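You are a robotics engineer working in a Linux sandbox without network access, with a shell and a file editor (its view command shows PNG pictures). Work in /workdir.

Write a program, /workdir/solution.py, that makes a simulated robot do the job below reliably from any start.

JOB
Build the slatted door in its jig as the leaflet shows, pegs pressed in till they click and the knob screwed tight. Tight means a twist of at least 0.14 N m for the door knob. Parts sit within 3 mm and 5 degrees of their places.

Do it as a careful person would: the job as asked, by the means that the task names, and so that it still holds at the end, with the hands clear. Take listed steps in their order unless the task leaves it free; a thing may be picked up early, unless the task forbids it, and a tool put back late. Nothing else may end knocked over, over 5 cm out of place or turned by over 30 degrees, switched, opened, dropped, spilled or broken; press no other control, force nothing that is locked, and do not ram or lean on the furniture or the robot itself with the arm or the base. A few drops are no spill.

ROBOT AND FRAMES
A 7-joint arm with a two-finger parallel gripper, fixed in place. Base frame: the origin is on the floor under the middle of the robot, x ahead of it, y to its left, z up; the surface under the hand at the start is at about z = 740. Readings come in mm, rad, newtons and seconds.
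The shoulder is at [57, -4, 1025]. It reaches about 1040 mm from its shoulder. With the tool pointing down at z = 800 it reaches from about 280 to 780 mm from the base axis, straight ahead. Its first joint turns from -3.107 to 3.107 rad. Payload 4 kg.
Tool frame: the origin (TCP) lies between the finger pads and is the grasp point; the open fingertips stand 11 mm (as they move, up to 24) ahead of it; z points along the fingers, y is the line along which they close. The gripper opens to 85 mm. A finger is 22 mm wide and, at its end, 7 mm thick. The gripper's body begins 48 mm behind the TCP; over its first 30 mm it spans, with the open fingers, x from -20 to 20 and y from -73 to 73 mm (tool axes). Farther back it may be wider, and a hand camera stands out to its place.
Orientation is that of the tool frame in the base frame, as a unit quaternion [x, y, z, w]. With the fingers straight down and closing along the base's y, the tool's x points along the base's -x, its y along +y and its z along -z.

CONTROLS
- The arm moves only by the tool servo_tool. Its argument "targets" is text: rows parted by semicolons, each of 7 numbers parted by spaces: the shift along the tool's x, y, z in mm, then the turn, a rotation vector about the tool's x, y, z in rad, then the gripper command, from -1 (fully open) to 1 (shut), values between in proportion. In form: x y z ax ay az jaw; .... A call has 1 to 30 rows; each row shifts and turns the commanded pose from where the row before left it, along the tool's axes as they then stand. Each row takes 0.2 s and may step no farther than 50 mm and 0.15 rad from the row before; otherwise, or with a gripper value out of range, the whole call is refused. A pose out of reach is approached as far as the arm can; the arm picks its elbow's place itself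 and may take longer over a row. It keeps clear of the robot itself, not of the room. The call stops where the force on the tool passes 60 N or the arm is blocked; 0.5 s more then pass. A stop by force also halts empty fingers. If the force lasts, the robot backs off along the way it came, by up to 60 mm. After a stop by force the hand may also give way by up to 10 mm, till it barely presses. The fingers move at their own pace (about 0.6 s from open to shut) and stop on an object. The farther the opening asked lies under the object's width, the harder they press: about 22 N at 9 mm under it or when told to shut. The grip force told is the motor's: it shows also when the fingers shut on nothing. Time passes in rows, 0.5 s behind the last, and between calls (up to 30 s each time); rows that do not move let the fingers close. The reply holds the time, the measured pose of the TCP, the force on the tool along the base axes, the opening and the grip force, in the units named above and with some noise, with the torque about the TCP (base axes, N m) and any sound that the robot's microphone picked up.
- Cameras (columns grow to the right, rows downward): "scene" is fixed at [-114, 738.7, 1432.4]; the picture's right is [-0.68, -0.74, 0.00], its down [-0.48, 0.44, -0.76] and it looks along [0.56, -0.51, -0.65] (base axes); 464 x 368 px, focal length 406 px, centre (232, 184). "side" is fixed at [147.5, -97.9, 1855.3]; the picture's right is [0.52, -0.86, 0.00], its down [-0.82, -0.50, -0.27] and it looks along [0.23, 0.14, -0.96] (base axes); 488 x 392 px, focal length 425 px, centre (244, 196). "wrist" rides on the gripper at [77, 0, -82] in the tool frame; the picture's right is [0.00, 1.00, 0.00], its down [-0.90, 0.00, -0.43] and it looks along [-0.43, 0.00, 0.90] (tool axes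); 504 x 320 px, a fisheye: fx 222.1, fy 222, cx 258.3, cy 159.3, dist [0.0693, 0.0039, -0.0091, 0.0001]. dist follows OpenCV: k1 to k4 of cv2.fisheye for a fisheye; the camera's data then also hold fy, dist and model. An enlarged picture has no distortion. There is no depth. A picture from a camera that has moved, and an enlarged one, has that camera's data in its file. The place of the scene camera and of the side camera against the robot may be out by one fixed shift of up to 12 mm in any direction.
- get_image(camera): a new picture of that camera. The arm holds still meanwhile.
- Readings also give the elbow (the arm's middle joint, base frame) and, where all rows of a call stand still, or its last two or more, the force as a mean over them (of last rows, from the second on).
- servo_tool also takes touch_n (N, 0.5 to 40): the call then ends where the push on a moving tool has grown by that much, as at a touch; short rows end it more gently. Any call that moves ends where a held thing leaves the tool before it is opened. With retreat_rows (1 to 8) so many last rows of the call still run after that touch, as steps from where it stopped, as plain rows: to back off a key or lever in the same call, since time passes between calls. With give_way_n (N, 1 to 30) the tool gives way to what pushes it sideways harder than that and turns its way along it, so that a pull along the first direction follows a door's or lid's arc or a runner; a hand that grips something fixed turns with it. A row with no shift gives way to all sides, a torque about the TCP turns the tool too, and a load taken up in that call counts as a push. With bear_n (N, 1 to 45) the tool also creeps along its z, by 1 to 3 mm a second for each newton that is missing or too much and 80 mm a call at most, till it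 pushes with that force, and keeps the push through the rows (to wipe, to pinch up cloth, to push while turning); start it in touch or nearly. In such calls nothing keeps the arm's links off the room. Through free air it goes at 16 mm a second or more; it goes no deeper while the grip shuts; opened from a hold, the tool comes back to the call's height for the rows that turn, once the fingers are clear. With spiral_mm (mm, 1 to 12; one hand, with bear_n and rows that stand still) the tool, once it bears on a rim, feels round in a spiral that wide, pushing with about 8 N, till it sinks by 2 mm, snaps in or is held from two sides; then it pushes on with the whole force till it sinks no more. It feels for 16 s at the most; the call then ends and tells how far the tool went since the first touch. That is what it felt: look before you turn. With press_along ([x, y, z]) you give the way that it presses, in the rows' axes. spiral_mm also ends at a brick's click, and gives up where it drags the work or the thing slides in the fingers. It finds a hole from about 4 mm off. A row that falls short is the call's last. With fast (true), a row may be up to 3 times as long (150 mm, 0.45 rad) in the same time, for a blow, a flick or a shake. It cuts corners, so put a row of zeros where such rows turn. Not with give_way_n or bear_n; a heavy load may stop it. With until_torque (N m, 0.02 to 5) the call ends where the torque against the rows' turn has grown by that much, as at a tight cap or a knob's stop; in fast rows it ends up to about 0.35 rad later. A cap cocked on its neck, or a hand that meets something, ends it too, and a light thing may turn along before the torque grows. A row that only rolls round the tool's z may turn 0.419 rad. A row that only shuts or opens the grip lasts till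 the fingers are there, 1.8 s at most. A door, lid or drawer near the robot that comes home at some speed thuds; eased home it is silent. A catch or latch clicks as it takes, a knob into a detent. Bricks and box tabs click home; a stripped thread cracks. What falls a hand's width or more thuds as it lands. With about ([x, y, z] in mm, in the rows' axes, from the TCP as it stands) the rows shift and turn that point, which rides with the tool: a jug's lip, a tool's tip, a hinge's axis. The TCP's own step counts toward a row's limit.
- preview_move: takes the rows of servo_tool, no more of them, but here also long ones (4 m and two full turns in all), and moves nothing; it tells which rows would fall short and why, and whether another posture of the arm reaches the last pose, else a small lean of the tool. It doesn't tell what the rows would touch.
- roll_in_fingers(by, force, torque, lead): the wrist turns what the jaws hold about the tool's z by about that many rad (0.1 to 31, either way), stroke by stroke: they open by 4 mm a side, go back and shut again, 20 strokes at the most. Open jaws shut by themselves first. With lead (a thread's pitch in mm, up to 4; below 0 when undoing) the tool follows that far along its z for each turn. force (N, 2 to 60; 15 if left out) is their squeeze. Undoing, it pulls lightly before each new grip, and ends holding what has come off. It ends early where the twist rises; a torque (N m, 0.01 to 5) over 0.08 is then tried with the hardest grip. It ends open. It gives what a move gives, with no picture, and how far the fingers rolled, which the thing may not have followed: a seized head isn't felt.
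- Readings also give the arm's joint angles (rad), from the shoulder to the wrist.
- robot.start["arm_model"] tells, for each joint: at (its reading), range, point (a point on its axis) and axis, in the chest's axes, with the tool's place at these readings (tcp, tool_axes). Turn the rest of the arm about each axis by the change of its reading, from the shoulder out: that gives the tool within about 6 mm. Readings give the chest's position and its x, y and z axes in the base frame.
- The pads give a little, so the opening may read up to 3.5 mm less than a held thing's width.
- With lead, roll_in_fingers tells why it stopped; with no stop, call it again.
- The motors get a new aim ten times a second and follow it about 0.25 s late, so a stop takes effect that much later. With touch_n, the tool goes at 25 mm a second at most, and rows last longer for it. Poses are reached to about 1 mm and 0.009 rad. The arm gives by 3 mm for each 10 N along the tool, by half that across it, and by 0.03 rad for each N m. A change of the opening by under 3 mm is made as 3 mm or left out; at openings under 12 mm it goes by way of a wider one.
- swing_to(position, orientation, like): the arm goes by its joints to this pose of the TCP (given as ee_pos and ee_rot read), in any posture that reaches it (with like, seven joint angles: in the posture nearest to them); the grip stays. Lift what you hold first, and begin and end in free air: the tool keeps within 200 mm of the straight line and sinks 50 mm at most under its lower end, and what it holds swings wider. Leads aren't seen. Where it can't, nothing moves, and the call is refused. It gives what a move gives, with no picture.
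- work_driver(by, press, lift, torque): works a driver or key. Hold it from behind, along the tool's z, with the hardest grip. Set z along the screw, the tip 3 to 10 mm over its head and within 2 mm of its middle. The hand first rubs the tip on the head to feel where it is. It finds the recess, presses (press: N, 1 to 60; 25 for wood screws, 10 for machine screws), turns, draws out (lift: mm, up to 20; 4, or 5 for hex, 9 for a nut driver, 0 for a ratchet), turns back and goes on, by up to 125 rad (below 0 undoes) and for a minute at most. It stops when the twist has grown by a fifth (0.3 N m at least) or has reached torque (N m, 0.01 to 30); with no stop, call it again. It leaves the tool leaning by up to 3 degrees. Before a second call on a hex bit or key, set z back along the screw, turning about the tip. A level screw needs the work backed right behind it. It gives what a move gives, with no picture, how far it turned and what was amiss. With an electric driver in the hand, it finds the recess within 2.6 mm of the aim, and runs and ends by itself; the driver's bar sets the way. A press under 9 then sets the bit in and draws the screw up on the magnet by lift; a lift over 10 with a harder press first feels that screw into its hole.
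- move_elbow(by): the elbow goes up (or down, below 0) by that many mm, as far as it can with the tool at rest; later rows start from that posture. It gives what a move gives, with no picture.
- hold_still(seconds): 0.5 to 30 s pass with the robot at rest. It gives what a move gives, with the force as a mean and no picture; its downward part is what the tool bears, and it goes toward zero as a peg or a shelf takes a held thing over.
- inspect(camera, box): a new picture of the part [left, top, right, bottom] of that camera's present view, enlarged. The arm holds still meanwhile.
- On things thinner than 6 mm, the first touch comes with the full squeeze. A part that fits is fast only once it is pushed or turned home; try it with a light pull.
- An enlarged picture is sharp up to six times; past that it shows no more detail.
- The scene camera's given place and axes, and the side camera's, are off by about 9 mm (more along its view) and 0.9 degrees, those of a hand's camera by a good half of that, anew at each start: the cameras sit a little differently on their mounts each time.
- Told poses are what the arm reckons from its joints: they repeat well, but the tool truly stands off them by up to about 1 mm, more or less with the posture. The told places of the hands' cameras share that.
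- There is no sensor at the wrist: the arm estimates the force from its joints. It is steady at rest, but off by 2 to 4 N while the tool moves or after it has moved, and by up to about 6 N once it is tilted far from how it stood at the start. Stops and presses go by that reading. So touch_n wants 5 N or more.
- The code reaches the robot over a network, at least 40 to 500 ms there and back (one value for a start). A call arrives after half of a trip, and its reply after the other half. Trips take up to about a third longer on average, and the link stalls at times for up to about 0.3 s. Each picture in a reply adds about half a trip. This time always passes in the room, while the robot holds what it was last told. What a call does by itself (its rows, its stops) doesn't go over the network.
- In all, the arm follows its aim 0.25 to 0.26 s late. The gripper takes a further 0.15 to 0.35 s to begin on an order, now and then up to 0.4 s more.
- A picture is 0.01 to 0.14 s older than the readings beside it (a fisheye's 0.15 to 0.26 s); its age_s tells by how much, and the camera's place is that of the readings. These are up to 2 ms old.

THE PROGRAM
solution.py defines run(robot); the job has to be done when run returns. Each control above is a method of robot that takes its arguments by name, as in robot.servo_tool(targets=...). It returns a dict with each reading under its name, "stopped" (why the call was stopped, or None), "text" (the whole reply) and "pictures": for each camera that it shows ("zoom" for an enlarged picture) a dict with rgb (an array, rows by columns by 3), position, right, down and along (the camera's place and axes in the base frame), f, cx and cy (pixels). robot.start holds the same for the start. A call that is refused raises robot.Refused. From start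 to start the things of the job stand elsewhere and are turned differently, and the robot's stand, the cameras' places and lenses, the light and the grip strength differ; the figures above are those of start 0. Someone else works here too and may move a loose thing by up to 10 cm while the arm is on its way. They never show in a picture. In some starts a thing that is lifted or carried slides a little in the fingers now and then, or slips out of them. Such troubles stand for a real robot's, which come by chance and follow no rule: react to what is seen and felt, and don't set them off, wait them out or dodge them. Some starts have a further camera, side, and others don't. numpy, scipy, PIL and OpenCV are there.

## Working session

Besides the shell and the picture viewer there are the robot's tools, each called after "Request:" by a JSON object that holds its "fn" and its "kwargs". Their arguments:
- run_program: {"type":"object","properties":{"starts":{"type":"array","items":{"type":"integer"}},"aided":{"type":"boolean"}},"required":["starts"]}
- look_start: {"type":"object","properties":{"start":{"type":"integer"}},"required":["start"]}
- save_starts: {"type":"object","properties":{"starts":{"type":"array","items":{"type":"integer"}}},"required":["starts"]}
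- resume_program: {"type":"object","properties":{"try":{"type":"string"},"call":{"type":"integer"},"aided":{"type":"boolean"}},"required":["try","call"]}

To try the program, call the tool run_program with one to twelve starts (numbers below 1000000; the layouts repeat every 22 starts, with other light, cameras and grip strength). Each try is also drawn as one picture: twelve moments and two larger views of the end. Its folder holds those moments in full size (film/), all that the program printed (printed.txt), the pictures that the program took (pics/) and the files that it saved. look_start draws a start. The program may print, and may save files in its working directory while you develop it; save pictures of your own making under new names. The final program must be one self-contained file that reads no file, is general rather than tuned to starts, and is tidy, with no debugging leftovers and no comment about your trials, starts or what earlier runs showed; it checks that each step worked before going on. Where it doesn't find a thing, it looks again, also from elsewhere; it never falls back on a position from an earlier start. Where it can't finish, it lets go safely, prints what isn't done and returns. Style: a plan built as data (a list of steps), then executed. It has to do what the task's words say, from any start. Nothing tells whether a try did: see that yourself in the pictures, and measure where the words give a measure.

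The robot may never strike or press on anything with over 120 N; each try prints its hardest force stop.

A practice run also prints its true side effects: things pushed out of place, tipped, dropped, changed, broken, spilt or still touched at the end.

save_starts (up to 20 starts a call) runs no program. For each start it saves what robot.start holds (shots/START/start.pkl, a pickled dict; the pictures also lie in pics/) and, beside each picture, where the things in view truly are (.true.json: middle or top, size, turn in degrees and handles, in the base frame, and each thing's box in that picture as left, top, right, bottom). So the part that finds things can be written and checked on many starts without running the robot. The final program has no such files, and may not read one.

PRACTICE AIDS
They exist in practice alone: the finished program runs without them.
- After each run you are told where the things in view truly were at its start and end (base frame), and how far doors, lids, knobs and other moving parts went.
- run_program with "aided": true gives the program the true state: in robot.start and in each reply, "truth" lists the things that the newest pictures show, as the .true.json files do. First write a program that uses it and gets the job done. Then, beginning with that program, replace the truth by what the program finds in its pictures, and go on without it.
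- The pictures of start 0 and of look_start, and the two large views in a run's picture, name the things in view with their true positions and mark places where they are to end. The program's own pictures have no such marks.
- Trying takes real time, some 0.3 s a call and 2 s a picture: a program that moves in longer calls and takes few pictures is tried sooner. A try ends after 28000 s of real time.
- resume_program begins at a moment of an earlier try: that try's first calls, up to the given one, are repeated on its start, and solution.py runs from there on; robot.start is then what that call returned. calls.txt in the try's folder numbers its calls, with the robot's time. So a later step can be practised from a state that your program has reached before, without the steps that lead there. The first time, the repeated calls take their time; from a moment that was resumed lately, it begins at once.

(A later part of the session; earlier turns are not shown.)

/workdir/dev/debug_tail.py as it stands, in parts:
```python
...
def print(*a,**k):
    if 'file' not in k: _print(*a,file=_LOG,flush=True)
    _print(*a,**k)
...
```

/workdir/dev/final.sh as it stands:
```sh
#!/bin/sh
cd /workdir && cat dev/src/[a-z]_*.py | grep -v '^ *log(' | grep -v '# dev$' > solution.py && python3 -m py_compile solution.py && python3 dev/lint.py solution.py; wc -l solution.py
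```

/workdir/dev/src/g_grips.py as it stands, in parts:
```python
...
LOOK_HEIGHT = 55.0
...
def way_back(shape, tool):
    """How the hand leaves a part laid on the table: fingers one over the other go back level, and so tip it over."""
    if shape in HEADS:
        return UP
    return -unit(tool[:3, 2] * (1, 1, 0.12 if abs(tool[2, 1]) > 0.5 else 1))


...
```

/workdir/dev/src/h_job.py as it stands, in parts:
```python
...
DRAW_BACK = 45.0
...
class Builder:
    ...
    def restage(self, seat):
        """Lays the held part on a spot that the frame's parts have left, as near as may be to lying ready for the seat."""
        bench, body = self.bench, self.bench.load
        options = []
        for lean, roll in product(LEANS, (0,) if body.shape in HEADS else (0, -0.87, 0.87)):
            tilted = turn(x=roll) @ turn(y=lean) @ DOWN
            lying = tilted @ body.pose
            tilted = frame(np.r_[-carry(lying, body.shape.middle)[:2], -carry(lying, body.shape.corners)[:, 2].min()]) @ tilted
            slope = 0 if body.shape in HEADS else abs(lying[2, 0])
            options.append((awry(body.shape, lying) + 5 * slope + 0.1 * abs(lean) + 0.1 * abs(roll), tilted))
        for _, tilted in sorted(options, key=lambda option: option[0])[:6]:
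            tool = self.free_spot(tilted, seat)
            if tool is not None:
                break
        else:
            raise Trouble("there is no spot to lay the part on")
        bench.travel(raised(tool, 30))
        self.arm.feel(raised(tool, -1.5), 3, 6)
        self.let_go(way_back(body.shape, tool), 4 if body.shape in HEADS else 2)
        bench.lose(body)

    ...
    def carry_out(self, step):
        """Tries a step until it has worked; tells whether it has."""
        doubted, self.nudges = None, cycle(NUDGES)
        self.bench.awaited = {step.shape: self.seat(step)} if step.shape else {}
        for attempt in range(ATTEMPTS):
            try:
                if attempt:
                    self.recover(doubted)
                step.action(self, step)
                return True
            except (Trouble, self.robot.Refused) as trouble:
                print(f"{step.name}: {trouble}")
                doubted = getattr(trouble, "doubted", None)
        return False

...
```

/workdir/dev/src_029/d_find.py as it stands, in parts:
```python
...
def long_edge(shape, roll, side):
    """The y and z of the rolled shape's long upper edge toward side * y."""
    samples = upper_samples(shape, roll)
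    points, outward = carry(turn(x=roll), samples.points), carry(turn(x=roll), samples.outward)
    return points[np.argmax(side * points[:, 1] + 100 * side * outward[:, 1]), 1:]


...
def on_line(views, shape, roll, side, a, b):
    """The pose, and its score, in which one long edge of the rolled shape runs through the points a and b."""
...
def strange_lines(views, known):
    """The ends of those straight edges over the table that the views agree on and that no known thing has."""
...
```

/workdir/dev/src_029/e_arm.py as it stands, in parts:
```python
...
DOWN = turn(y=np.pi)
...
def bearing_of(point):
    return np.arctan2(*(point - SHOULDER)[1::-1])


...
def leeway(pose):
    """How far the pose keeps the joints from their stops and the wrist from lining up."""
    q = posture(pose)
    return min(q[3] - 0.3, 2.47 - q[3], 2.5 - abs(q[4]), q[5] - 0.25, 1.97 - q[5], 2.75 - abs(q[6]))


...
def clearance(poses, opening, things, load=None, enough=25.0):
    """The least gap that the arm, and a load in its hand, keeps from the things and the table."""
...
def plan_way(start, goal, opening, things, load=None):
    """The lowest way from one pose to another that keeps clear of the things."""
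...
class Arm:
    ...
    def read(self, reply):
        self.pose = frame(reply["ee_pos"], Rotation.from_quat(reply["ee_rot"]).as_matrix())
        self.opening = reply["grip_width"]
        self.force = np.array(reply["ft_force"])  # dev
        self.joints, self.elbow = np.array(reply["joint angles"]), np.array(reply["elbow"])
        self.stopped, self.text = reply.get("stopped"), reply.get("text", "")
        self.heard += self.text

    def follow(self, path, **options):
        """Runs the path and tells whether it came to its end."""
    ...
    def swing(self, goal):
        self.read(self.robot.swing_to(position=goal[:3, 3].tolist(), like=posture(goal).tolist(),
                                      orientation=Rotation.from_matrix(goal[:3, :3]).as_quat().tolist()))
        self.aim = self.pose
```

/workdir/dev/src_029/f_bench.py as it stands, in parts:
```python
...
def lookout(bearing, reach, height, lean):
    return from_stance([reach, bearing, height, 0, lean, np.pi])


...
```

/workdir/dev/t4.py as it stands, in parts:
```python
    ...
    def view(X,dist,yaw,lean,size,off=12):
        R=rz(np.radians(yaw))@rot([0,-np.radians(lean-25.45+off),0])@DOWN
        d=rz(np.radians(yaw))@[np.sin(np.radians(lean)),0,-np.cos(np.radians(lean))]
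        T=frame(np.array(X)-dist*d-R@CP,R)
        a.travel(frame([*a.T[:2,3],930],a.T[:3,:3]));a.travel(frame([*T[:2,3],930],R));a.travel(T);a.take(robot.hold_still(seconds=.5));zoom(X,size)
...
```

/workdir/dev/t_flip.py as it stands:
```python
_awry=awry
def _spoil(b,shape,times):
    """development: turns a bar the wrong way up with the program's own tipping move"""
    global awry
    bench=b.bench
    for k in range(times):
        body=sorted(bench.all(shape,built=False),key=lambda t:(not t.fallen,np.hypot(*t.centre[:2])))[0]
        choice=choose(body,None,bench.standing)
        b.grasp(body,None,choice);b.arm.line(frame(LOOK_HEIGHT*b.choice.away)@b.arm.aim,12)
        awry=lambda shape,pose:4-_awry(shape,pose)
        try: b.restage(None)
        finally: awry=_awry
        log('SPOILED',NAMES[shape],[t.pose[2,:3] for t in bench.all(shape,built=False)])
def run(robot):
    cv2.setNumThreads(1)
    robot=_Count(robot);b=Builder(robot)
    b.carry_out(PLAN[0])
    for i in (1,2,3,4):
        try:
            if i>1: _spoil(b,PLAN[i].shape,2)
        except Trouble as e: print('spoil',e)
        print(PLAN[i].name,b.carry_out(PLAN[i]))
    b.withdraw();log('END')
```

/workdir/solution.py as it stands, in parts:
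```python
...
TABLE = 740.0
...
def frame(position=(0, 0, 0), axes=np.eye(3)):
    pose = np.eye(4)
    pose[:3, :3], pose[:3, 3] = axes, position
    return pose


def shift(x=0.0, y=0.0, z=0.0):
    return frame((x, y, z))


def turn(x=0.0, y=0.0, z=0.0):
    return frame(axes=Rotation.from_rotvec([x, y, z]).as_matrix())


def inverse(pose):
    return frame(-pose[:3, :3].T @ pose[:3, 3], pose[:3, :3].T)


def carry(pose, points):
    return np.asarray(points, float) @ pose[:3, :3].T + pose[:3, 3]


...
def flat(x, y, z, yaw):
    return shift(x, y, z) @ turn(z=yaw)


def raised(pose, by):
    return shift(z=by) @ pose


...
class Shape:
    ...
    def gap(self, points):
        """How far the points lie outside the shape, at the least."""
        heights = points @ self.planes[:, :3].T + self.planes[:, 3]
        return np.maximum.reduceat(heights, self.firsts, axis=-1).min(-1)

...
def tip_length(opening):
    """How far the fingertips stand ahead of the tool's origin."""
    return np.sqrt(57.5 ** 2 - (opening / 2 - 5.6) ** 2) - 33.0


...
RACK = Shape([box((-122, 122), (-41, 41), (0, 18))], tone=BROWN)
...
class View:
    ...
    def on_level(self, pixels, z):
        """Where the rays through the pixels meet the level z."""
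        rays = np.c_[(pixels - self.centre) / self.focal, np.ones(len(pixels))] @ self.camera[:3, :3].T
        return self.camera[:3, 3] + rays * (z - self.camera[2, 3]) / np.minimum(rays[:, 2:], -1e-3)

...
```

```bash
cd /workdir && sed -i 's/            except (Trouble, self.robot.Refused) as trouble:\n                print(f"{step/X/' dev/src/h_job.py && python3 - <<'E'
p='/workdir/dev/src/h_job.py';s=open(p).read()
s=s.replace('''            except (Trouble, self.robot.Refused) as trouble:
                print(f"{step.name}''','''            except (Trouble, self.robot.Refused, ValueError) as trouble:
                print(f"{step.name}''')
open(p,'w').write(s)
E
sed -i 's/if i>1: _spoil/if i>0: _spoil/' dev/t_flip.py; dev/build.sh dev/debug_tail.py dev/t_flip.py
```

```text
1971 solution.py
```

Request:
{"fn": "run_program", "kwargs": {"starts": [7,0,16,18,3,9]}}

```text
start 7: the program ran to its end; ended at 905 s after 337 calls; force stops 0; side effects: none; picture: runs/032_start7/film.png
truly, at the start (base frame, mm): knob stile middle [577.0, 259.0, 761.0], turned 0.0 degrees; hinge stile middle [526.0, 329.0, 760.0], turned -1.0 degrees; narrow door rail middle [527.0, 397.0, 755.0], turned -88.0 degrees; wide door rail middle [519.0, 496.0, 755.0], turned -84.0 degrees; door slat middle [722.0, -168.0, 762.0], turned -76.0 degrees; door slat middle [711.0, -201.0, 762.0], turned -76.0 degrees; door slat middle [701.0, -235.0, 762.0], turned -76.0 degrees; door slat middle [691.0, -268.0, 762.0], turned -76.0 degrees; door slat middle [680.0, -302.0, 762.0], turned -76.0 degrees; door slat middle [670.0, -335.0, 762.0], turned -76.0 degrees; door slat middle [660.0, -369.0, 762.0], turned -73.0 degrees; cover strip middle [634.0, -488.0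, 745.0], turned 5.0 degrees; cover strip middle [502.0, -251.0, 745.0], turned -116.0 degrees; walnut peg middle [627.0, 612.0, 747.0], turned 76.0 degrees; walnut peg middle [743.0, 195.0, 748.0], turned 3.0 degrees; walnut peg middle [809.0, 425.0, 747.0], turned 36.0 degrees
truly, at the end (base frame, mm): knob stile middle [496.0, 46.0, 773.0], turned -90.0 degrees; hinge stile middle [673.0, 46.0, 772.0], turned -90.0 degrees; narrow door rail middle [583.0, 166.0, 767.0], turned 90.0 degrees; wide door rail middle [583.0, -70.0, 767.0], turned -90.0 degrees; door slat middle [722.0, -168.0, 762.0], turned -76.0 degrees; door slat middle [711.0, -201.0, 762.0], turned -76.0 degrees; door slat middle [701.0, -235.0, 762.0], turned -76.0 degrees; door slat middle [691.0, -268.0, 762.0], turned -76.0 degrees; door slat middle [680.0, -302.0, 762.0], turned -76.0 degrees; door slat middle [670.0, -335.0, 762.0], turned -76.0 degrees; door slat middle [660.0, -369.0, 762.0], turned -73.0 degrees; cover strip middle [634.0, -488.0, 745.0], turned 5.0 degrees; cover strip middle [502.0, -251.0, 745.0], turned -116.0 degrees; walnut peg middle [627.0, 612.0, 747.0], turned 76.0 degrees; walnut peg middle [743.0, 195.0, 748.0], turned 3.0 degrees; walnut peg middle [809.0, 425.0, 747.0], turned 36.0 degrees
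lay the knob stile True
lay the hinge stile True
lay the narrow rail True
lay the wide rail True

start 0: the program ran to its end; ended at 1068 s after 407 calls; force stops 0; side effects: none; picture: runs/032_start0/film.png
truly, at the start (base frame, mm): knob stile middle [430.0, 265.0, 761.0], turned -3.0 degrees; hinge stile middle [410.0, 340.0, 760.0], turned -2.0 degrees; narrow door rail middle [359.0, 413.0, 755.0], turned -91.0 degrees; wide door rail middle [374.0, 535.0, 755.0], turned -118.0 degrees; door slat middle [630.0, -135.0, 762.0], turned -92.0 degrees; door slat middle [630.0, -170.0, 762.0], turned -92.0 degrees; door slat middle [631.0, -205.0, 762.0], turned -89.0 degrees; door slat middle [632.0, -240.0, 762.0], turned -89.0 degrees; door slat middle [632.0, -275.0, 762.0], turned -89.0 degrees; door slat middle [633.0, -310.0, 762.0], turned -89.0 degrees; door slat middle [633.0, -345.0, 762.0], turned -90.0 degrees; cover strip middle [335.0, -232.0, 745.0], turned -86.0 degrees; cover strip middle [407.0, -256.0, 745.0], turned -84.0 degrees; walnut peg middle [706.0, 504.0, 747.0], turned 60.0 degrees; walnut peg middle [683.0, 550.0, 747.0], turned -8.0 degrees; walnut peg middle [648.0, 373.0, 747.0], turned -135.0 degrees
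truly, at the end (base frame, mm): knob stile middle [346.0, 45.0, 773.0], turned -90.0 degrees; hinge stile middle [523.0, 45.0, 772.0], turned -90.0 degrees; narrow door rail middle [432.0, 166.0, 767.0], turned 90.0 degrees; wide door rail middle [432.0, -71.0, 767.0], turned 90.0 degrees; door slat middle [630.0, -135.0, 762.0], turned -92.0 degrees; door slat middle [630.0, -170.0, 762.0], turned -92.0 degrees; door slat middle [631.0, -205.0, 762.0], turned -89.0 degrees; door slat middle [632.0, -240.0, 762.0], turned -89.0 degrees; door slat middle [632.0, -275.0, 762.0], turned -89.0 degrees; door slat middle [633.0, -310.0, 762.0], turned -89.0 degrees; door slat middle [633.0, -345.0, 762.0], turned -90.0 degrees; cover strip middle [335.0, -232.0, 745.0], turned -86.0 degrees; cover strip middle [407.0, -256.0, 745.0], turned -84.0 degrees; walnut peg middle [706.0, 504.0, 747.0], turned 60.0 degrees; walnut peg middle [683.0, 550.0, 747.0], turned -8.0 degrees; walnut peg middle [648.0, 373.0, 747.0], turned -135.0 degrees
lay the knob stile: the part was not where it had been
lay the knob stile True
lay the hinge stile True
lay the narrow rail True
lay the wide rail True

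start 16: the program ran to its end; ended at 1169 s after 382 calls; force stops 0; side effects: none; picture: runs/032_start16/film.png
truly, at the start (base frame, mm): knob stile middle [194.0, 479.0, 761.0], turned 43.0 degrees; hinge stile middle [181.0, 583.0, 760.0], turned 45.0 degrees; narrow door rail middle [61.0, 572.0, 755.0], turned -39.0 degrees; wide door rail middle [-4.0, 686.0, 755.0], turned 106.0 degrees; door slat middle [585.0, 297.0, 762.0], turned -46.0 degrees; door slat middle [609.0, 272.0, 762.0], turned -46.0 degrees; door slat middle [634.0, 247.0, 762.0], turned -43.0 degrees; door slat middle [658.0, 222.0, 762.0], turned -43.0 degrees; door slat middle [683.0, 197.0, 762.0], turned -43.0 degrees; door slat middle [707.0, 171.0, 762.0], turned -94.0 degrees; door slat middle [731.0, 146.0, 762.0], turned -112.0 degrees; cover strip middle [495.0, 66.0, 745.0], turned -66.0 degrees; cover strip middle [566.0, 132.0, 745.0], turned -35.0 degrees; walnut peg middle [311.0, 610.0, 747.0], turned 140.0 degrees; walnut peg middle [373.0, 783.0, 747.0], turned 59.0 degrees; walnut peg middle [179.0, 865.0, 747.0], turned 132.0 degrees
truly, at the end (base frame, mm): knob stile middle [318.0, 312.0, 773.0], turned -45.0 degrees; hinge stile middle [444.0, 437.0, 771.0], turned -45.0 degrees; narrow door rail middle [295.0, 459.0, 767.0], turned -45.0 degrees; wide door rail middle [463.0, 291.0, 767.0], turned -45.0 degrees; door slat middle [585.0, 297.0, 762.0], turned -46.0 degrees; door slat middle [609.0, 272.0, 762.0], turned -46.0 degrees; door slat middle [634.0, 247.0, 762.0], turned -43.0 degrees; door slat middle [658.0, 222.0, 762.0], turned -43.0 degrees; door slat middle [683.0, 197.0, 762.0], turned -43.0 degrees; door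 slat middle [707.0, 171.0, 762.0], turned -94.0 degrees; door slat middle [731.0, 146.0, 762.0], turned -112.0 degrees; cover strip middle [495.0, 66.0, 745.0], turned -66.0 degrees; cover strip middle [566.0, 132.0, 745.0], turned -35.0 degrees; walnut peg middle [311.0, 610.0, 747.0], turned 140.0 degrees; walnut peg middle [373.0, 783.0, 747.0], turned 59.0 degrees; walnut peg middle [179.0, 865.0, 747.0], turned 132.0 degrees
lay the knob stile True
lay the hinge stile True
lay the narrow rail True
lay the wide rail True

start 18: the program ran to its end; ended at 961 s after 380 calls; force stops 0; side effects: none; picture: runs/032_start18/film.png
truly, at the start (base frame, mm): knob stile middle [412.0, 80.0, 760.0], turned 0.0 degrees; hinge stile middle [476.0, 192.0, 760.0], turned -1.0 degrees; narrow door rail middle [433.0, 272.0, 755.0], turned -90.0 degrees; wide door rail middle [451.0, 416.0, 755.0], turned -37.0 degrees; door slat middle [512.0, -315.0, 762.0], turned -107.0 degrees; door slat middle [509.0, -350.0, 762.0], turned -107.0 degrees; door slat middle [506.0, -385.0, 762.0], turned -94.0 degrees; door slat middle [503.0, -419.0, 762.0], turned -94.0 degrees; door slat middle [500.0, -454.0, 762.0], turned -141.0 degrees; door slat middle [497.0, -489.0, 762.0], turned -157.0 degrees; door slat middle [494.0, -524.0, 762.0], turned -157.0 degrees; cover strip middle [431.0, -629.0, 745.0], turned -148.0 degrees; cover strip middle [338.0, -373.0, 745.0], turned 102.0 degrees; walnut peg middle [700.0, 72.0, 747.0], turned 48.0 degrees; walnut peg middle [746.0, 141.0, 747.0], turned 142.0 degrees; walnut peg middle [637.0, -6.0, 747.0], turned -13.0 degrees
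truly, at the end (base frame, mm): knob stile middle [396.0, -104.0, 773.0], turned -90.0 degrees; hinge stile middle [573.0, -104.0, 772.0], turned -90.0 degrees; narrow door rail middle [483.0, 16.0, 767.0], turned -90.0 degrees; wide door rail middle [483.0, -220.0, 767.0], turned -90.0 degrees; door slat middle [512.0, -315.0, 762.0], turned -107.0 degrees; door slat middle [509.0, -350.0, 762.0], turned -107.0 degrees; door slat middle [506.0, -385.0, 762.0], turned -94.0 degrees; door slat middle [503.0, -419.0, 762.0], turned -94.0 degrees; door slat middle [500.0, -454.0, 762.0], turned -141.0 degrees; door slat middle [497.0, -489.0, 762.0], turned -157.0 degrees; door slat middle [494.0, -524.0, 762.0], turned -157.0 degrees; cover strip middle [431.0, -629.0, 745.0], turned -148.0 degrees; cover strip middle [338.0, -373.0, 745.0], turned 102.0 degrees; walnut peg middle [700.0, 72.0, 747.0], turned 48.0 degrees; walnut peg middle [746.0, 141.0, 747.0], turned 142.0 degrees; walnut peg middle [637.0, -6.0, 747.0], turned -13.0 degrees
lay the knob stile True
lay the hinge stile True
lay the narrow rail True
lay the wide rail True

start 3: the program ran to its end; ended at 969 s after 375 calls; force stops 0; side effects: none; picture: runs/032_start3/film.png
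truly, at the start (base frame, mm): knob stile middle [490.0, 175.0, 761.0], turned -4.0 degrees; hinge stile middle [473.0, 251.0, 760.0], turned 0.0 degrees; narrow door rail middle [424.0, 322.0, 755.0], turned -88.0 degrees; wide door rail middle [480.0, 483.0, 755.0], turned 111.0 degrees; door slat middle [610.0, -296.0, 762.0], turned -158.0 degrees; door slat middle [611.0, -331.0, 762.0], turned -158.0 degrees; door slat middle [611.0, -366.0, 762.0], turned -157.0 degrees; door slat middle [611.0, -401.0, 762.0], turned -157.0 degrees; door slat middle [612.0, -436.0, 762.0], turned -157.0 degrees; door slat middle [612.0, -471.0, 762.0], turned -157.0 degrees; door slat middle [613.0, -506.0, 762.0], turned -157.0 degrees; cover strip middle [335.0, -480.0, 745.0], turned 108.0 degrees; cover strip middle [308.0, -265.0, 745.0], turned -96.0 degrees; walnut peg middle [747.0, 372.0, 747.0], turned -2.0 degrees; walnut peg middle [666.0, 295.0, 747.0], turned 69.0 degrees; walnut peg middle [648.0, 458.0, 747.0], turned 31.0 degrees
truly, at the end (base frame, mm): knob stile middle [396.0, -55.0, 773.0], turned -90.0 degrees; hinge stile middle [573.0, -55.0, 772.0], turned -90.0 degrees; narrow door rail middle [484.0, 66.0, 767.0], turned 90.0 degrees; wide door rail middle [484.0, -171.0, 767.0], turned 90.0 degrees; door slat middle [610.0, -296.0, 762.0], turned -158.0 degrees; door slat middle [611.0, -331.0, 762.0], turned -158.0 degrees; door slat middle [611.0, -366.0, 762.0], turned -157.0 degrees; door slat middle [611.0, -401.0, 762.0], turned -157.0 degrees; door slat middle [612.0, -436.0, 762.0], turned -157.0 degrees; door slat middle [612.0, -471.0, 762.0], turned -157.0 degrees; door slat middle [613.0, -506.0, 762.0], turned -157.0 degrees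; cover strip middle [335.0, -480.0, 745.0], turned 108.0 degrees; cover strip middle [308.0, -265.0, 745.0], turned -96.0 degrees; walnut peg middle [747.0, 372.0, 747.0], turned -2.0 degrees; walnut peg middle [666.0, 295.0, 747.0], turned 69.0 degrees; walnut peg middle [648.0, 458.0, 747.0], turned 31.0 degrees
lay the knob stile True
lay the hinge stile True
lay the narrow rail True
lay the wide rail True

start 9: the program ran to its end; ended at 1216 s after 460 calls; force stops 0; side effects: none; picture: runs/032_start9/film.png
truly, at the start (base frame, mm): knob stile middle [483.0, 282.0, 761.0], turned 0.0 degrees; hinge stile middle [462.0, 354.0, 760.0], turned 4.0 degrees; narrow door rail middle [413.0, 430.0, 755.0], turned -86.0 degrees; wide door rail middle [375.0, 573.0, 755.0], turned 139.0 degrees; door slat middle [555.0, -191.0, 762.0], turned -158.0 degrees; door slat middle [566.0, -225.0, 762.0], turned -158.0 degrees; door slat middle [576.0, -258.0, 762.0], turned -156.0 degrees; door slat middle [586.0, -291.0, 762.0], turned -156.0 degrees; door slat middle [597.0, -325.0, 762.0], turned -156.0 degrees; door slat middle [607.0, -358.0, 762.0], turned -156.0 degrees; door slat middle [617.0, -392.0, 762.0], turned -156.0 degrees; cover strip middle [297.0, 5.0, 745.0], turned -83.0 degrees; cover strip middle [394.0, -286.0, 745.0], turned -83.0 degrees; walnut peg middle [619.0, 598.0, 747.0], turned 174.0 degrees; walnut peg middle [684.0, 293.0, 747.0], turned 39.0 degrees; walnut peg middle [495.0, 226.0, 747.0], turned -155.0 degrees
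truly, at the end (base frame, mm): knob stile middle [396.0, 46.0, 772.0], turned -90.0 degrees; hinge stile middle [573.0, 46.0, 772.0], turned -90.0 degrees; narrow door rail middle [484.0, 167.0, 767.0], turned 90.0 degrees; wide door rail middle [483.0, -70.0, 767.0], turned 90.0 degrees; door slat middle [555.0, -191.0, 762.0], turned -158.0 degrees; door slat middle [566.0, -225.0, 762.0], turned -158.0 degrees; door slat middle [576.0, -258.0, 762.0], turned -156.0 degrees; door slat middle [586.0, -291.0, 762.0], turned -156.0 degrees; door slat middle [597.0, -325.0, 762.0], turned -156.0 degrees; door slat middle [607.0, -358.0, 762.0], turned -156.0 degrees; door slat middle [617.0, -392.0, 762.0], turned -156.0 degrees; cover strip middle [297.0, 5.0, 745.0], turned -83.0 degrees; cover strip middle [394.0, -286.0, 745.0], turned -83.0 degrees; walnut peg middle [619.0, 598.0, 747.0], turned 174.0 degrees; walnut peg middle [684.0, 293.0, 747.0], turned 39.0 degrees; walnut peg middle [495.0, 226.0, 747.0], turned -155.0 degrees
lay the knob stile True
lay the hinge stile: the part was not where it had been
lay the hinge stile True
lay the narrow rail True
lay the wide rail: the arm stopped short (stopped in row 6: the held thing left the tool; the commanded pose is now the measured one)
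lay the wide rail True
```

```bash
cd /workdir && for s in 7 0 16 18 3 9; do echo "== $s"; grep "fallen [KHNW]\|^lay\|^spoil" runs/032_start$s/log.txt | sed -E 's/ *fallen ([A-Z_]*) \[[0-9, ]*\] ([0-9.]*) \[[^]]*\] up \[ *([^]]*)\].*/\1 \3/' | awk '{ if ($1 ~ /^[A-Z]/) printf "(%.1f %.1f) ", $3, $4; else print }' ; done
```

```text
== 7
(-0.0 1.0) (-0.0 1.0) lay the knob stile True
(1.0 0.0) (-0.2 -1.0) (-0.2 -1.0) (-0.0 1.0) lay the hinge stile True
(1.0 0.0) (-0.0 -1.0) (1.0 0.0) (-0.0 1.0) lay the narrow rail True
(1.0 -0.0) (-0.0 -1.0) (-1.0 0.0) (-0.0 1.0) lay the wide rail True
== 0
(-0.0 1.0) (0.4 0.9) lay the knob stile: the part was not where it had been
(-0.0 1.0) lay the knob stile True
(-1.0 0.2) (-0.3 -1.0) (-1.0 0.2) (0.0 1.0) lay the hinge stile True
(-1.0 -0.0) (0.0 -1.0) (1.0 -0.0) (-0.0 1.0) lay the narrow rail True
(-0.0 -1.0) (0.0 -1.0) (-1.0 -0.0) (0.0 1.0) lay the wide rail True
== 16
(0.0 1.0) (-1.0 0.0) (0.0 1.0) lay the knob stile True
(1.0 0.0) (-0.2 -1.0) (0.0 1.0) lay the hinge stile True
(1.0 0.0) (-0.0 -1.0) (1.0 -0.0) (-0.0 1.0) lay the narrow rail True
(-0.0 1.0) (-1.0 0.0) (-0.0 1.0) lay the wide rail True
== 18
(0.6 0.8) (1.0 0.0) (-0.0 1.0) lay the knob stile True
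(1.0 -0.0) (-0.3 -1.0) (-1.0 0.2) (0.0 1.0) lay the hinge stile True
(1.0 0.0) (0.0 -1.0) (1.0 0.0) (0.0 1.0) lay the narrow rail True
(-0.0 1.0) (-1.0 0.0) (0.0 1.0) lay the wide rail True
== 3
(-0.0 1.0) (-0.0 1.0) lay the knob stile True
(1.0 -0.0) (-0.3 -1.0) (1.0 -0.0) (0.0 1.0) lay the hinge stile True
(1.0 -0.0) (-0.0 -1.0) (-1.0 0.0) (-0.0 1.0) lay the narrow rail True
(1.0 -0.0) (-0.0 -1.0) (-1.0 0.0) (-0.0 1.0) lay the wide rail True
== 9
(-0.0 1.0) (0.6 0.8) lay the knob stile True
(1.0 0.0) (-0.2 -1.0) (-0.3 -1.0) (-1.0 0.2) (0.0 1.0) lay the hinge stile: the part was not where it had been
(0.0 1.0) lay the hinge stile True
(-1.0 -0.0) (0.0 -1.0) (1.0 0.0) (-0.0 1.0) lay the narrow rail True
(-1.0 -0.0) (0.0 -1.0) (-1.0 0.0) (-0.0 1.0) lay the wide rail: the arm stopped short (stopped in row 6: the held thing left the tool; the commanded pose is now the measured one)
(-0.0 1.0) lay the wide rail True
```

```bash
cd /workdir && dev/final.sh && grep -n "log(\|NAMES\|pickle\|open(\|truth\|# dev\|TODO\|print(" solution.py; grep -n "#" solution.py | grep -v "^[0-9]*:# ---" ; awk '{ if (length($0)>130) print FILENAME": "FNR": "length($0)}' solution.py; cp solution.py dev/final_a.py
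```

```text
undefined {}
unused ['_', 'run']
attrs never read ['doubted']
look unused locals {'step'}
join unused locals {'step'}
longest 133
1850 solution.py
337:            ratio = np.log(cv2.GaussianBlur(self.rgb, (0, 0), 0.7) + 4) @ np.float32((1, -1, 0))
1801:                print(f"{step.name}: {trouble}")
1814:            print(f"taking the hand away: {trouble}")
1850:    print("Not done: " + "; ".join(step.name for step in left) if left else "The door is built.")
94:# Mixes of red, green and blue in which a thing is brighter than what lies around it.
174:# The door's frame has x along the stiles, y from the knob side to the hinge side and z up from the jig's floor.
250:# A peg's origin is the middle of its head's round wall, and its z runs from the tip to the head.
262:# How freely a fit may move a body: along three axes and about them.
911:FAR, NEAR = (500, 1100, -0.44), (420, 1020, 0.0)  # the reach, height and lean from which the table is looked over
955:        self.awaited = {}  # the seat that is being filled, under its part's shape
956:        self.phantoms = []  # poses in which a fallen part seemed to lie, but did not
957:        self.lenience = 0.0  # grows with each fruitless look for a part
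1214:# bites: how much of a part's height the pads may cover; offsets: of the grip along the part;
1215:# twins: turns that leave the part the same; way: its way in, as height over the seat, shift along x and y, pitch
1216:# and roll, so that it meets one edge after another; shorts: heights over the seat at which it may be let go;
1217:# caught: the height under which the seat has hold of it; guard: the force that ends the way;
1218:# play: how freely it can lie in the seat; release: how far each finger opens to let it go;
1219:# overrun: how far past its short it is led, if it touches nothing.
1250:# A slat that lay flat is held by its edges.  It goes in until the lower finger touches, and slides on by its weight.
1253:HEADS = {PEG: (0.0, 17.6, 7.55), KNOB: (20.5, 30.0, 6.5)}  # height, width and how far the pads reach under the middle
1256:ROLLS = (0.0, 0.07)  # how far a grip on a part at the end of the arm's reach may lean across it
1257:# give: how the part turns in its own frame as the pads close on it.
1317:        floor = corners[:, 2].min() + 1.8 - 2 * min(abs(lean), 0.7)  # the pads' corners are rounded off
1439:        self.choice = self.origin = None  # how the load was taken, and where it lay
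1444:    # -- taking a part
1569:    # -- putting it in
1701:    # -- the kinds of step
1769:    # -- carrying on after trouble
1825:# Each part goes to a place in the frame of its base; the place's z is the way by which it comes in.
solution.py: 573: 133
solution.py: 1377: 131
```

```bash
cd /workdir && awk '{ if (length($0)>125) print FNR": "$0}' solution.py
```

```text
543:     guesses = [on_line([view], shape, 0.0, side, *view.on_level(line, TABLE + shape.rest[2, 3] + long_edge(shape, 0.0, side)[1]))
573:     guesses = [on_line(views, shape, roll, side, a, b) for a, b in strange_lines(views, known) for roll in rolls for side in (-1, 1)]
668:             if any(other.shape is not RACK and other.shape.gap(carry(inverse(other.pose), body.centre)) < 0 for other in known):
698:             support = min([outline[:, 2].min() - TABLE] + [b.shape.gap(carry(inverse(b.pose), outline)).min() for b in known])
817:             if min(map(leeway, path)) > min(leeway(start), leeway(goal), 0) - 0.08 and abs(np.diff(joints, axis=0)).max() < 0.75:
995:             arm.follow(plan_way(arm.aim, lookout(bearing_of(arm.aim[:3, 3]), 450, 1120, 0), opening, self.standing, self.load))
1377:             tool = flat(0, 0, 11 * lean, bearing) @ turn(y=-lean) @ turn(z=angle + spin - bearing) @ DOWN @ shift(z=-tip_length(0))
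1380:             if min(map(leeway, poses)) > 0 and min(clearance(poses, 0, others, enough=5), clearance(poses[:4], 0, [body])) > 0.5:
1534:             tilted = frame(np.r_[-carry(lying, body.shape.middle)[:2], -carry(lying, body.shape.corners)[:, 2].min()]) @ tilted
1555:             way = [raised(tool, 5), frame(DRAW_BACK * way_back(body.shape, tool)) @ raised(tool, 5), raised(tool, LOOK_HEIGHT)]
```

```bash
cd /workdir && python3 - <<'E'
def rep(f,a,b):
    p='dev/src/'+f;s=open(p).read();assert s.count(a)==1,(f,a);open(p,'w').write(s.replace(a,b))
rep('d_find.py','''    guesses = [on_line([view], shape, 0.0, side, *view.on_level(line, TABLE + shape.rest[2, 3] + long_edge(shape, 0.0, side)[1]))
''','''    level = TABLE + shape.rest[2, 3]
    guesses = [on_line([view], shape, 0.0, side, *view.on_level(line, level + long_edge(shape, 0.0, side)[1]))
''')
rep('d_find.py','''    guesses = [on_line(views, shape, roll, side, a, b) for a, b in strange_lines(views, known) for roll in rolls for side in (-1, 1)]
''','''    guesses = [on_line(views, shape, roll, side, a, b)
               for (a, b), roll, side in product(strange_lines(views, known), rolls, (-1, 1))]
''')
rep('d_find.py','''            if any(other.shape is not RACK and other.shape.gap(carry(inverse(other.pose), body.centre)) < 0 for other in known):
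''','''            if any(b.shape is not RACK and b.shape.gap(carry(inverse(b.pose), body.centre)) < 0 for b in known):
''')
rep('d_find.py','''            support = min([outline[:, 2].min() - TABLE] + [b.shape.gap(carry(inverse(b.pose), outline)).min() for b in known])
''','''            gaps = [b.shape.gap(carry(inverse(b.pose), outline)).min() for b in known]
            support = min([outline[:, 2].min() - TABLE, *gaps])
''')
rep('e_arm.py','''            if min(map(leeway, path)) > min(leeway(start), leeway(goal), 0) - 0.08 and abs(np.diff(joints, axis=0)).max() < 0.75:
''','''            smooth = abs(np.diff(joints, axis=0)).max() < 0.75
            if smooth and min(map(leeway, path)) > min(leeway(start), leeway(goal), 0) - 0.08:
''')
rep('f_bench.py','''            arm.follow(plan_way(arm.aim, lookout(bearing_of(arm.aim[:3, 3]), 450, 1120, 0), opening, self.standing, self.load))
            arm.swing(lookout(bearing_of(arm.aim[:3, 3]), 450, 1120, 0))
''','''            aloft = lookout(bearing_of(arm.aim[:3, 3]), 450, 1120, 0)
            arm.follow(plan_way(arm.aim, aloft, opening, self.standing, self.load))
            arm.swing(aloft)
''')
rep('g_grips.py','''            tool = flat(0, 0, 11 * lean, bearing) @ turn(y=-lean) @ turn(z=angle + spin - bearing) @ DOWN @ shift(z=-tip_length(0))
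''','''            tips = flat(0, 0, 11 * lean, bearing) @ turn(y=-lean) @ turn(z=angle + spin - bearing) @ DOWN
            tool = tips @ shift(z=-tip_length(0))
''')
rep('g_grips.py','''            if min(map(leeway, poses)) > 0 and min(clearance(poses, 0, others, enough=5), clearance(poses[:4], 0, [body])) > 0.5:
''','''            reached = min(map(leeway, poses)) > 0
            if reached and min(clearance(poses, 0, others, enough=5), clearance(poses[:4], 0, [body])) > 0.5:
''')
rep('h_job.py','''            tilted = frame(np.r_[-carry(lying, body.shape.middle)[:2], -carry(lying, body.shape.corners)[:, 2].min()]) @ tilted
''','''            foot = np.r_[carry(lying, body.shape.middle)[:2], carry(lying, body.shape.corners)[:, 2].min()]
''')
rep('h_job.py','''0.1 * abs(lean) + 0.1 * abs(roll), tilted))
''','''0.1 * abs(lean) + 0.1 * abs(roll), frame(-foot) @ tilted))
''')
rep('h_job.py','''            way = [raised(tool, 5), frame(DRAW_BACK * way_back(body.shape, tool)) @ raised(tool, 5), raised(tool, LOOK_HEIGHT)]
''','''            low = raised(tool, 5)
            way = [low, frame(DRAW_BACK * way_back(body.shape, tool)) @ low, raised(tool, LOOK_HEIGHT)]
''')
E
dev/final.sh && cp solution.py dev/final_a.py && sed -n 1530,1575p solution.py
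```

```text
undefined {}
unused ['_', 'run']
attrs never read ['doubted']
look unused locals {'step'}
join unused locals {'step'}
longest 125
1858 solution.py
        arm.line(frame(3 * unit((first - last)[:3, 3]) + 10 * UP) @ arm.aim, 8)
        arm.line(raised(arm.aim, LOOK_HEIGHT), 12)
        bench.lose(body)

    def restage(self, seat):
        """Lays the held part on a spot that the frame's parts have left, as near as may be to lying ready for the seat."""
        bench, body = self.bench, self.bench.load
        options = []
        for lean, roll in product(LEANS, (0,) if body.shape in HEADS else (0, -0.87, 0.87)):
            tilted = turn(x=roll) @ turn(y=lean) @ DOWN
            lying = tilted @ body.pose
            foot = np.r_[carry(lying, body.shape.middle)[:2], carry(lying, body.shape.corners)[:, 2].min()]
            slope = 0 if body.shape in HEADS else abs(lying[2, 0])
            options.append((awry(body.shape, lying) + 5 * slope + 0.1 * abs(lean) + 0.1 * abs(roll), frame(-foot) @ tilted))
        for _, tilted in sorted(options, key=lambda option: option[0])[:6]:
            tool = self.free_spot(tilted, seat)
            if tool is not None:
                break
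        else:
            raise Trouble("there is no spot to lay the part on")
        bench.travel(raised(tool, 30))
        self.arm.feel(raised(tool, -1.5), 3, 6)
        self.let_go(way_back(body.shape, tool), 4 if body.shape in HEADS else 2)
        bench.lose(body)

    def free_spot(self, tilted, seat):
        """The tool's pose, tilted so, that puts the load where it has most room and can be taken again; or None."""
        bench, body = self.bench, self.bench.load
        options = []
        for point, yaw in product(self.vacated, np.arange(8) * np.pi / 4):
            tool = flat(*point[:2], TABLE, yaw) @ tilted
            trial = Body(body.shape, tool @ body.pose)
            low = raised(tool, 5)
            way = [low, frame(DRAW_BACK * way_back(body.shape, tool)) @ low, raised(tool, LOOK_HEIGHT)]
            if min(map(leeway, way)) > 0.1 and not any(overlap(trial, thing) for thing in bench.standing):
                if clearance(way, body.width + 8, bench.standing) > 1:
                    room = clearance([raised(tool, 60)], body.width + 14, bench.standing, body, enough=70)
                    options.append((abs(stance(tool)[0] - 450) - 10 * room, trial, tool))
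        options.sort(key=lambda option: option[0])
        rated = [(0.0, tool) for _, _, tool in options[:1]]
        for _, trial, tool in options[:24] if options and awry(body.shape, options[0][1].pose) < 0.2 else ():
            choice = choose(trial, seat, bench.standing)
            rated.append((choice.merit if choice else 0.0, tool))
            if rated[-1][0] > 8.5:
                break
        return max(rated, key=lambda pair: pair[0], default=(0.0, None))[1]
```

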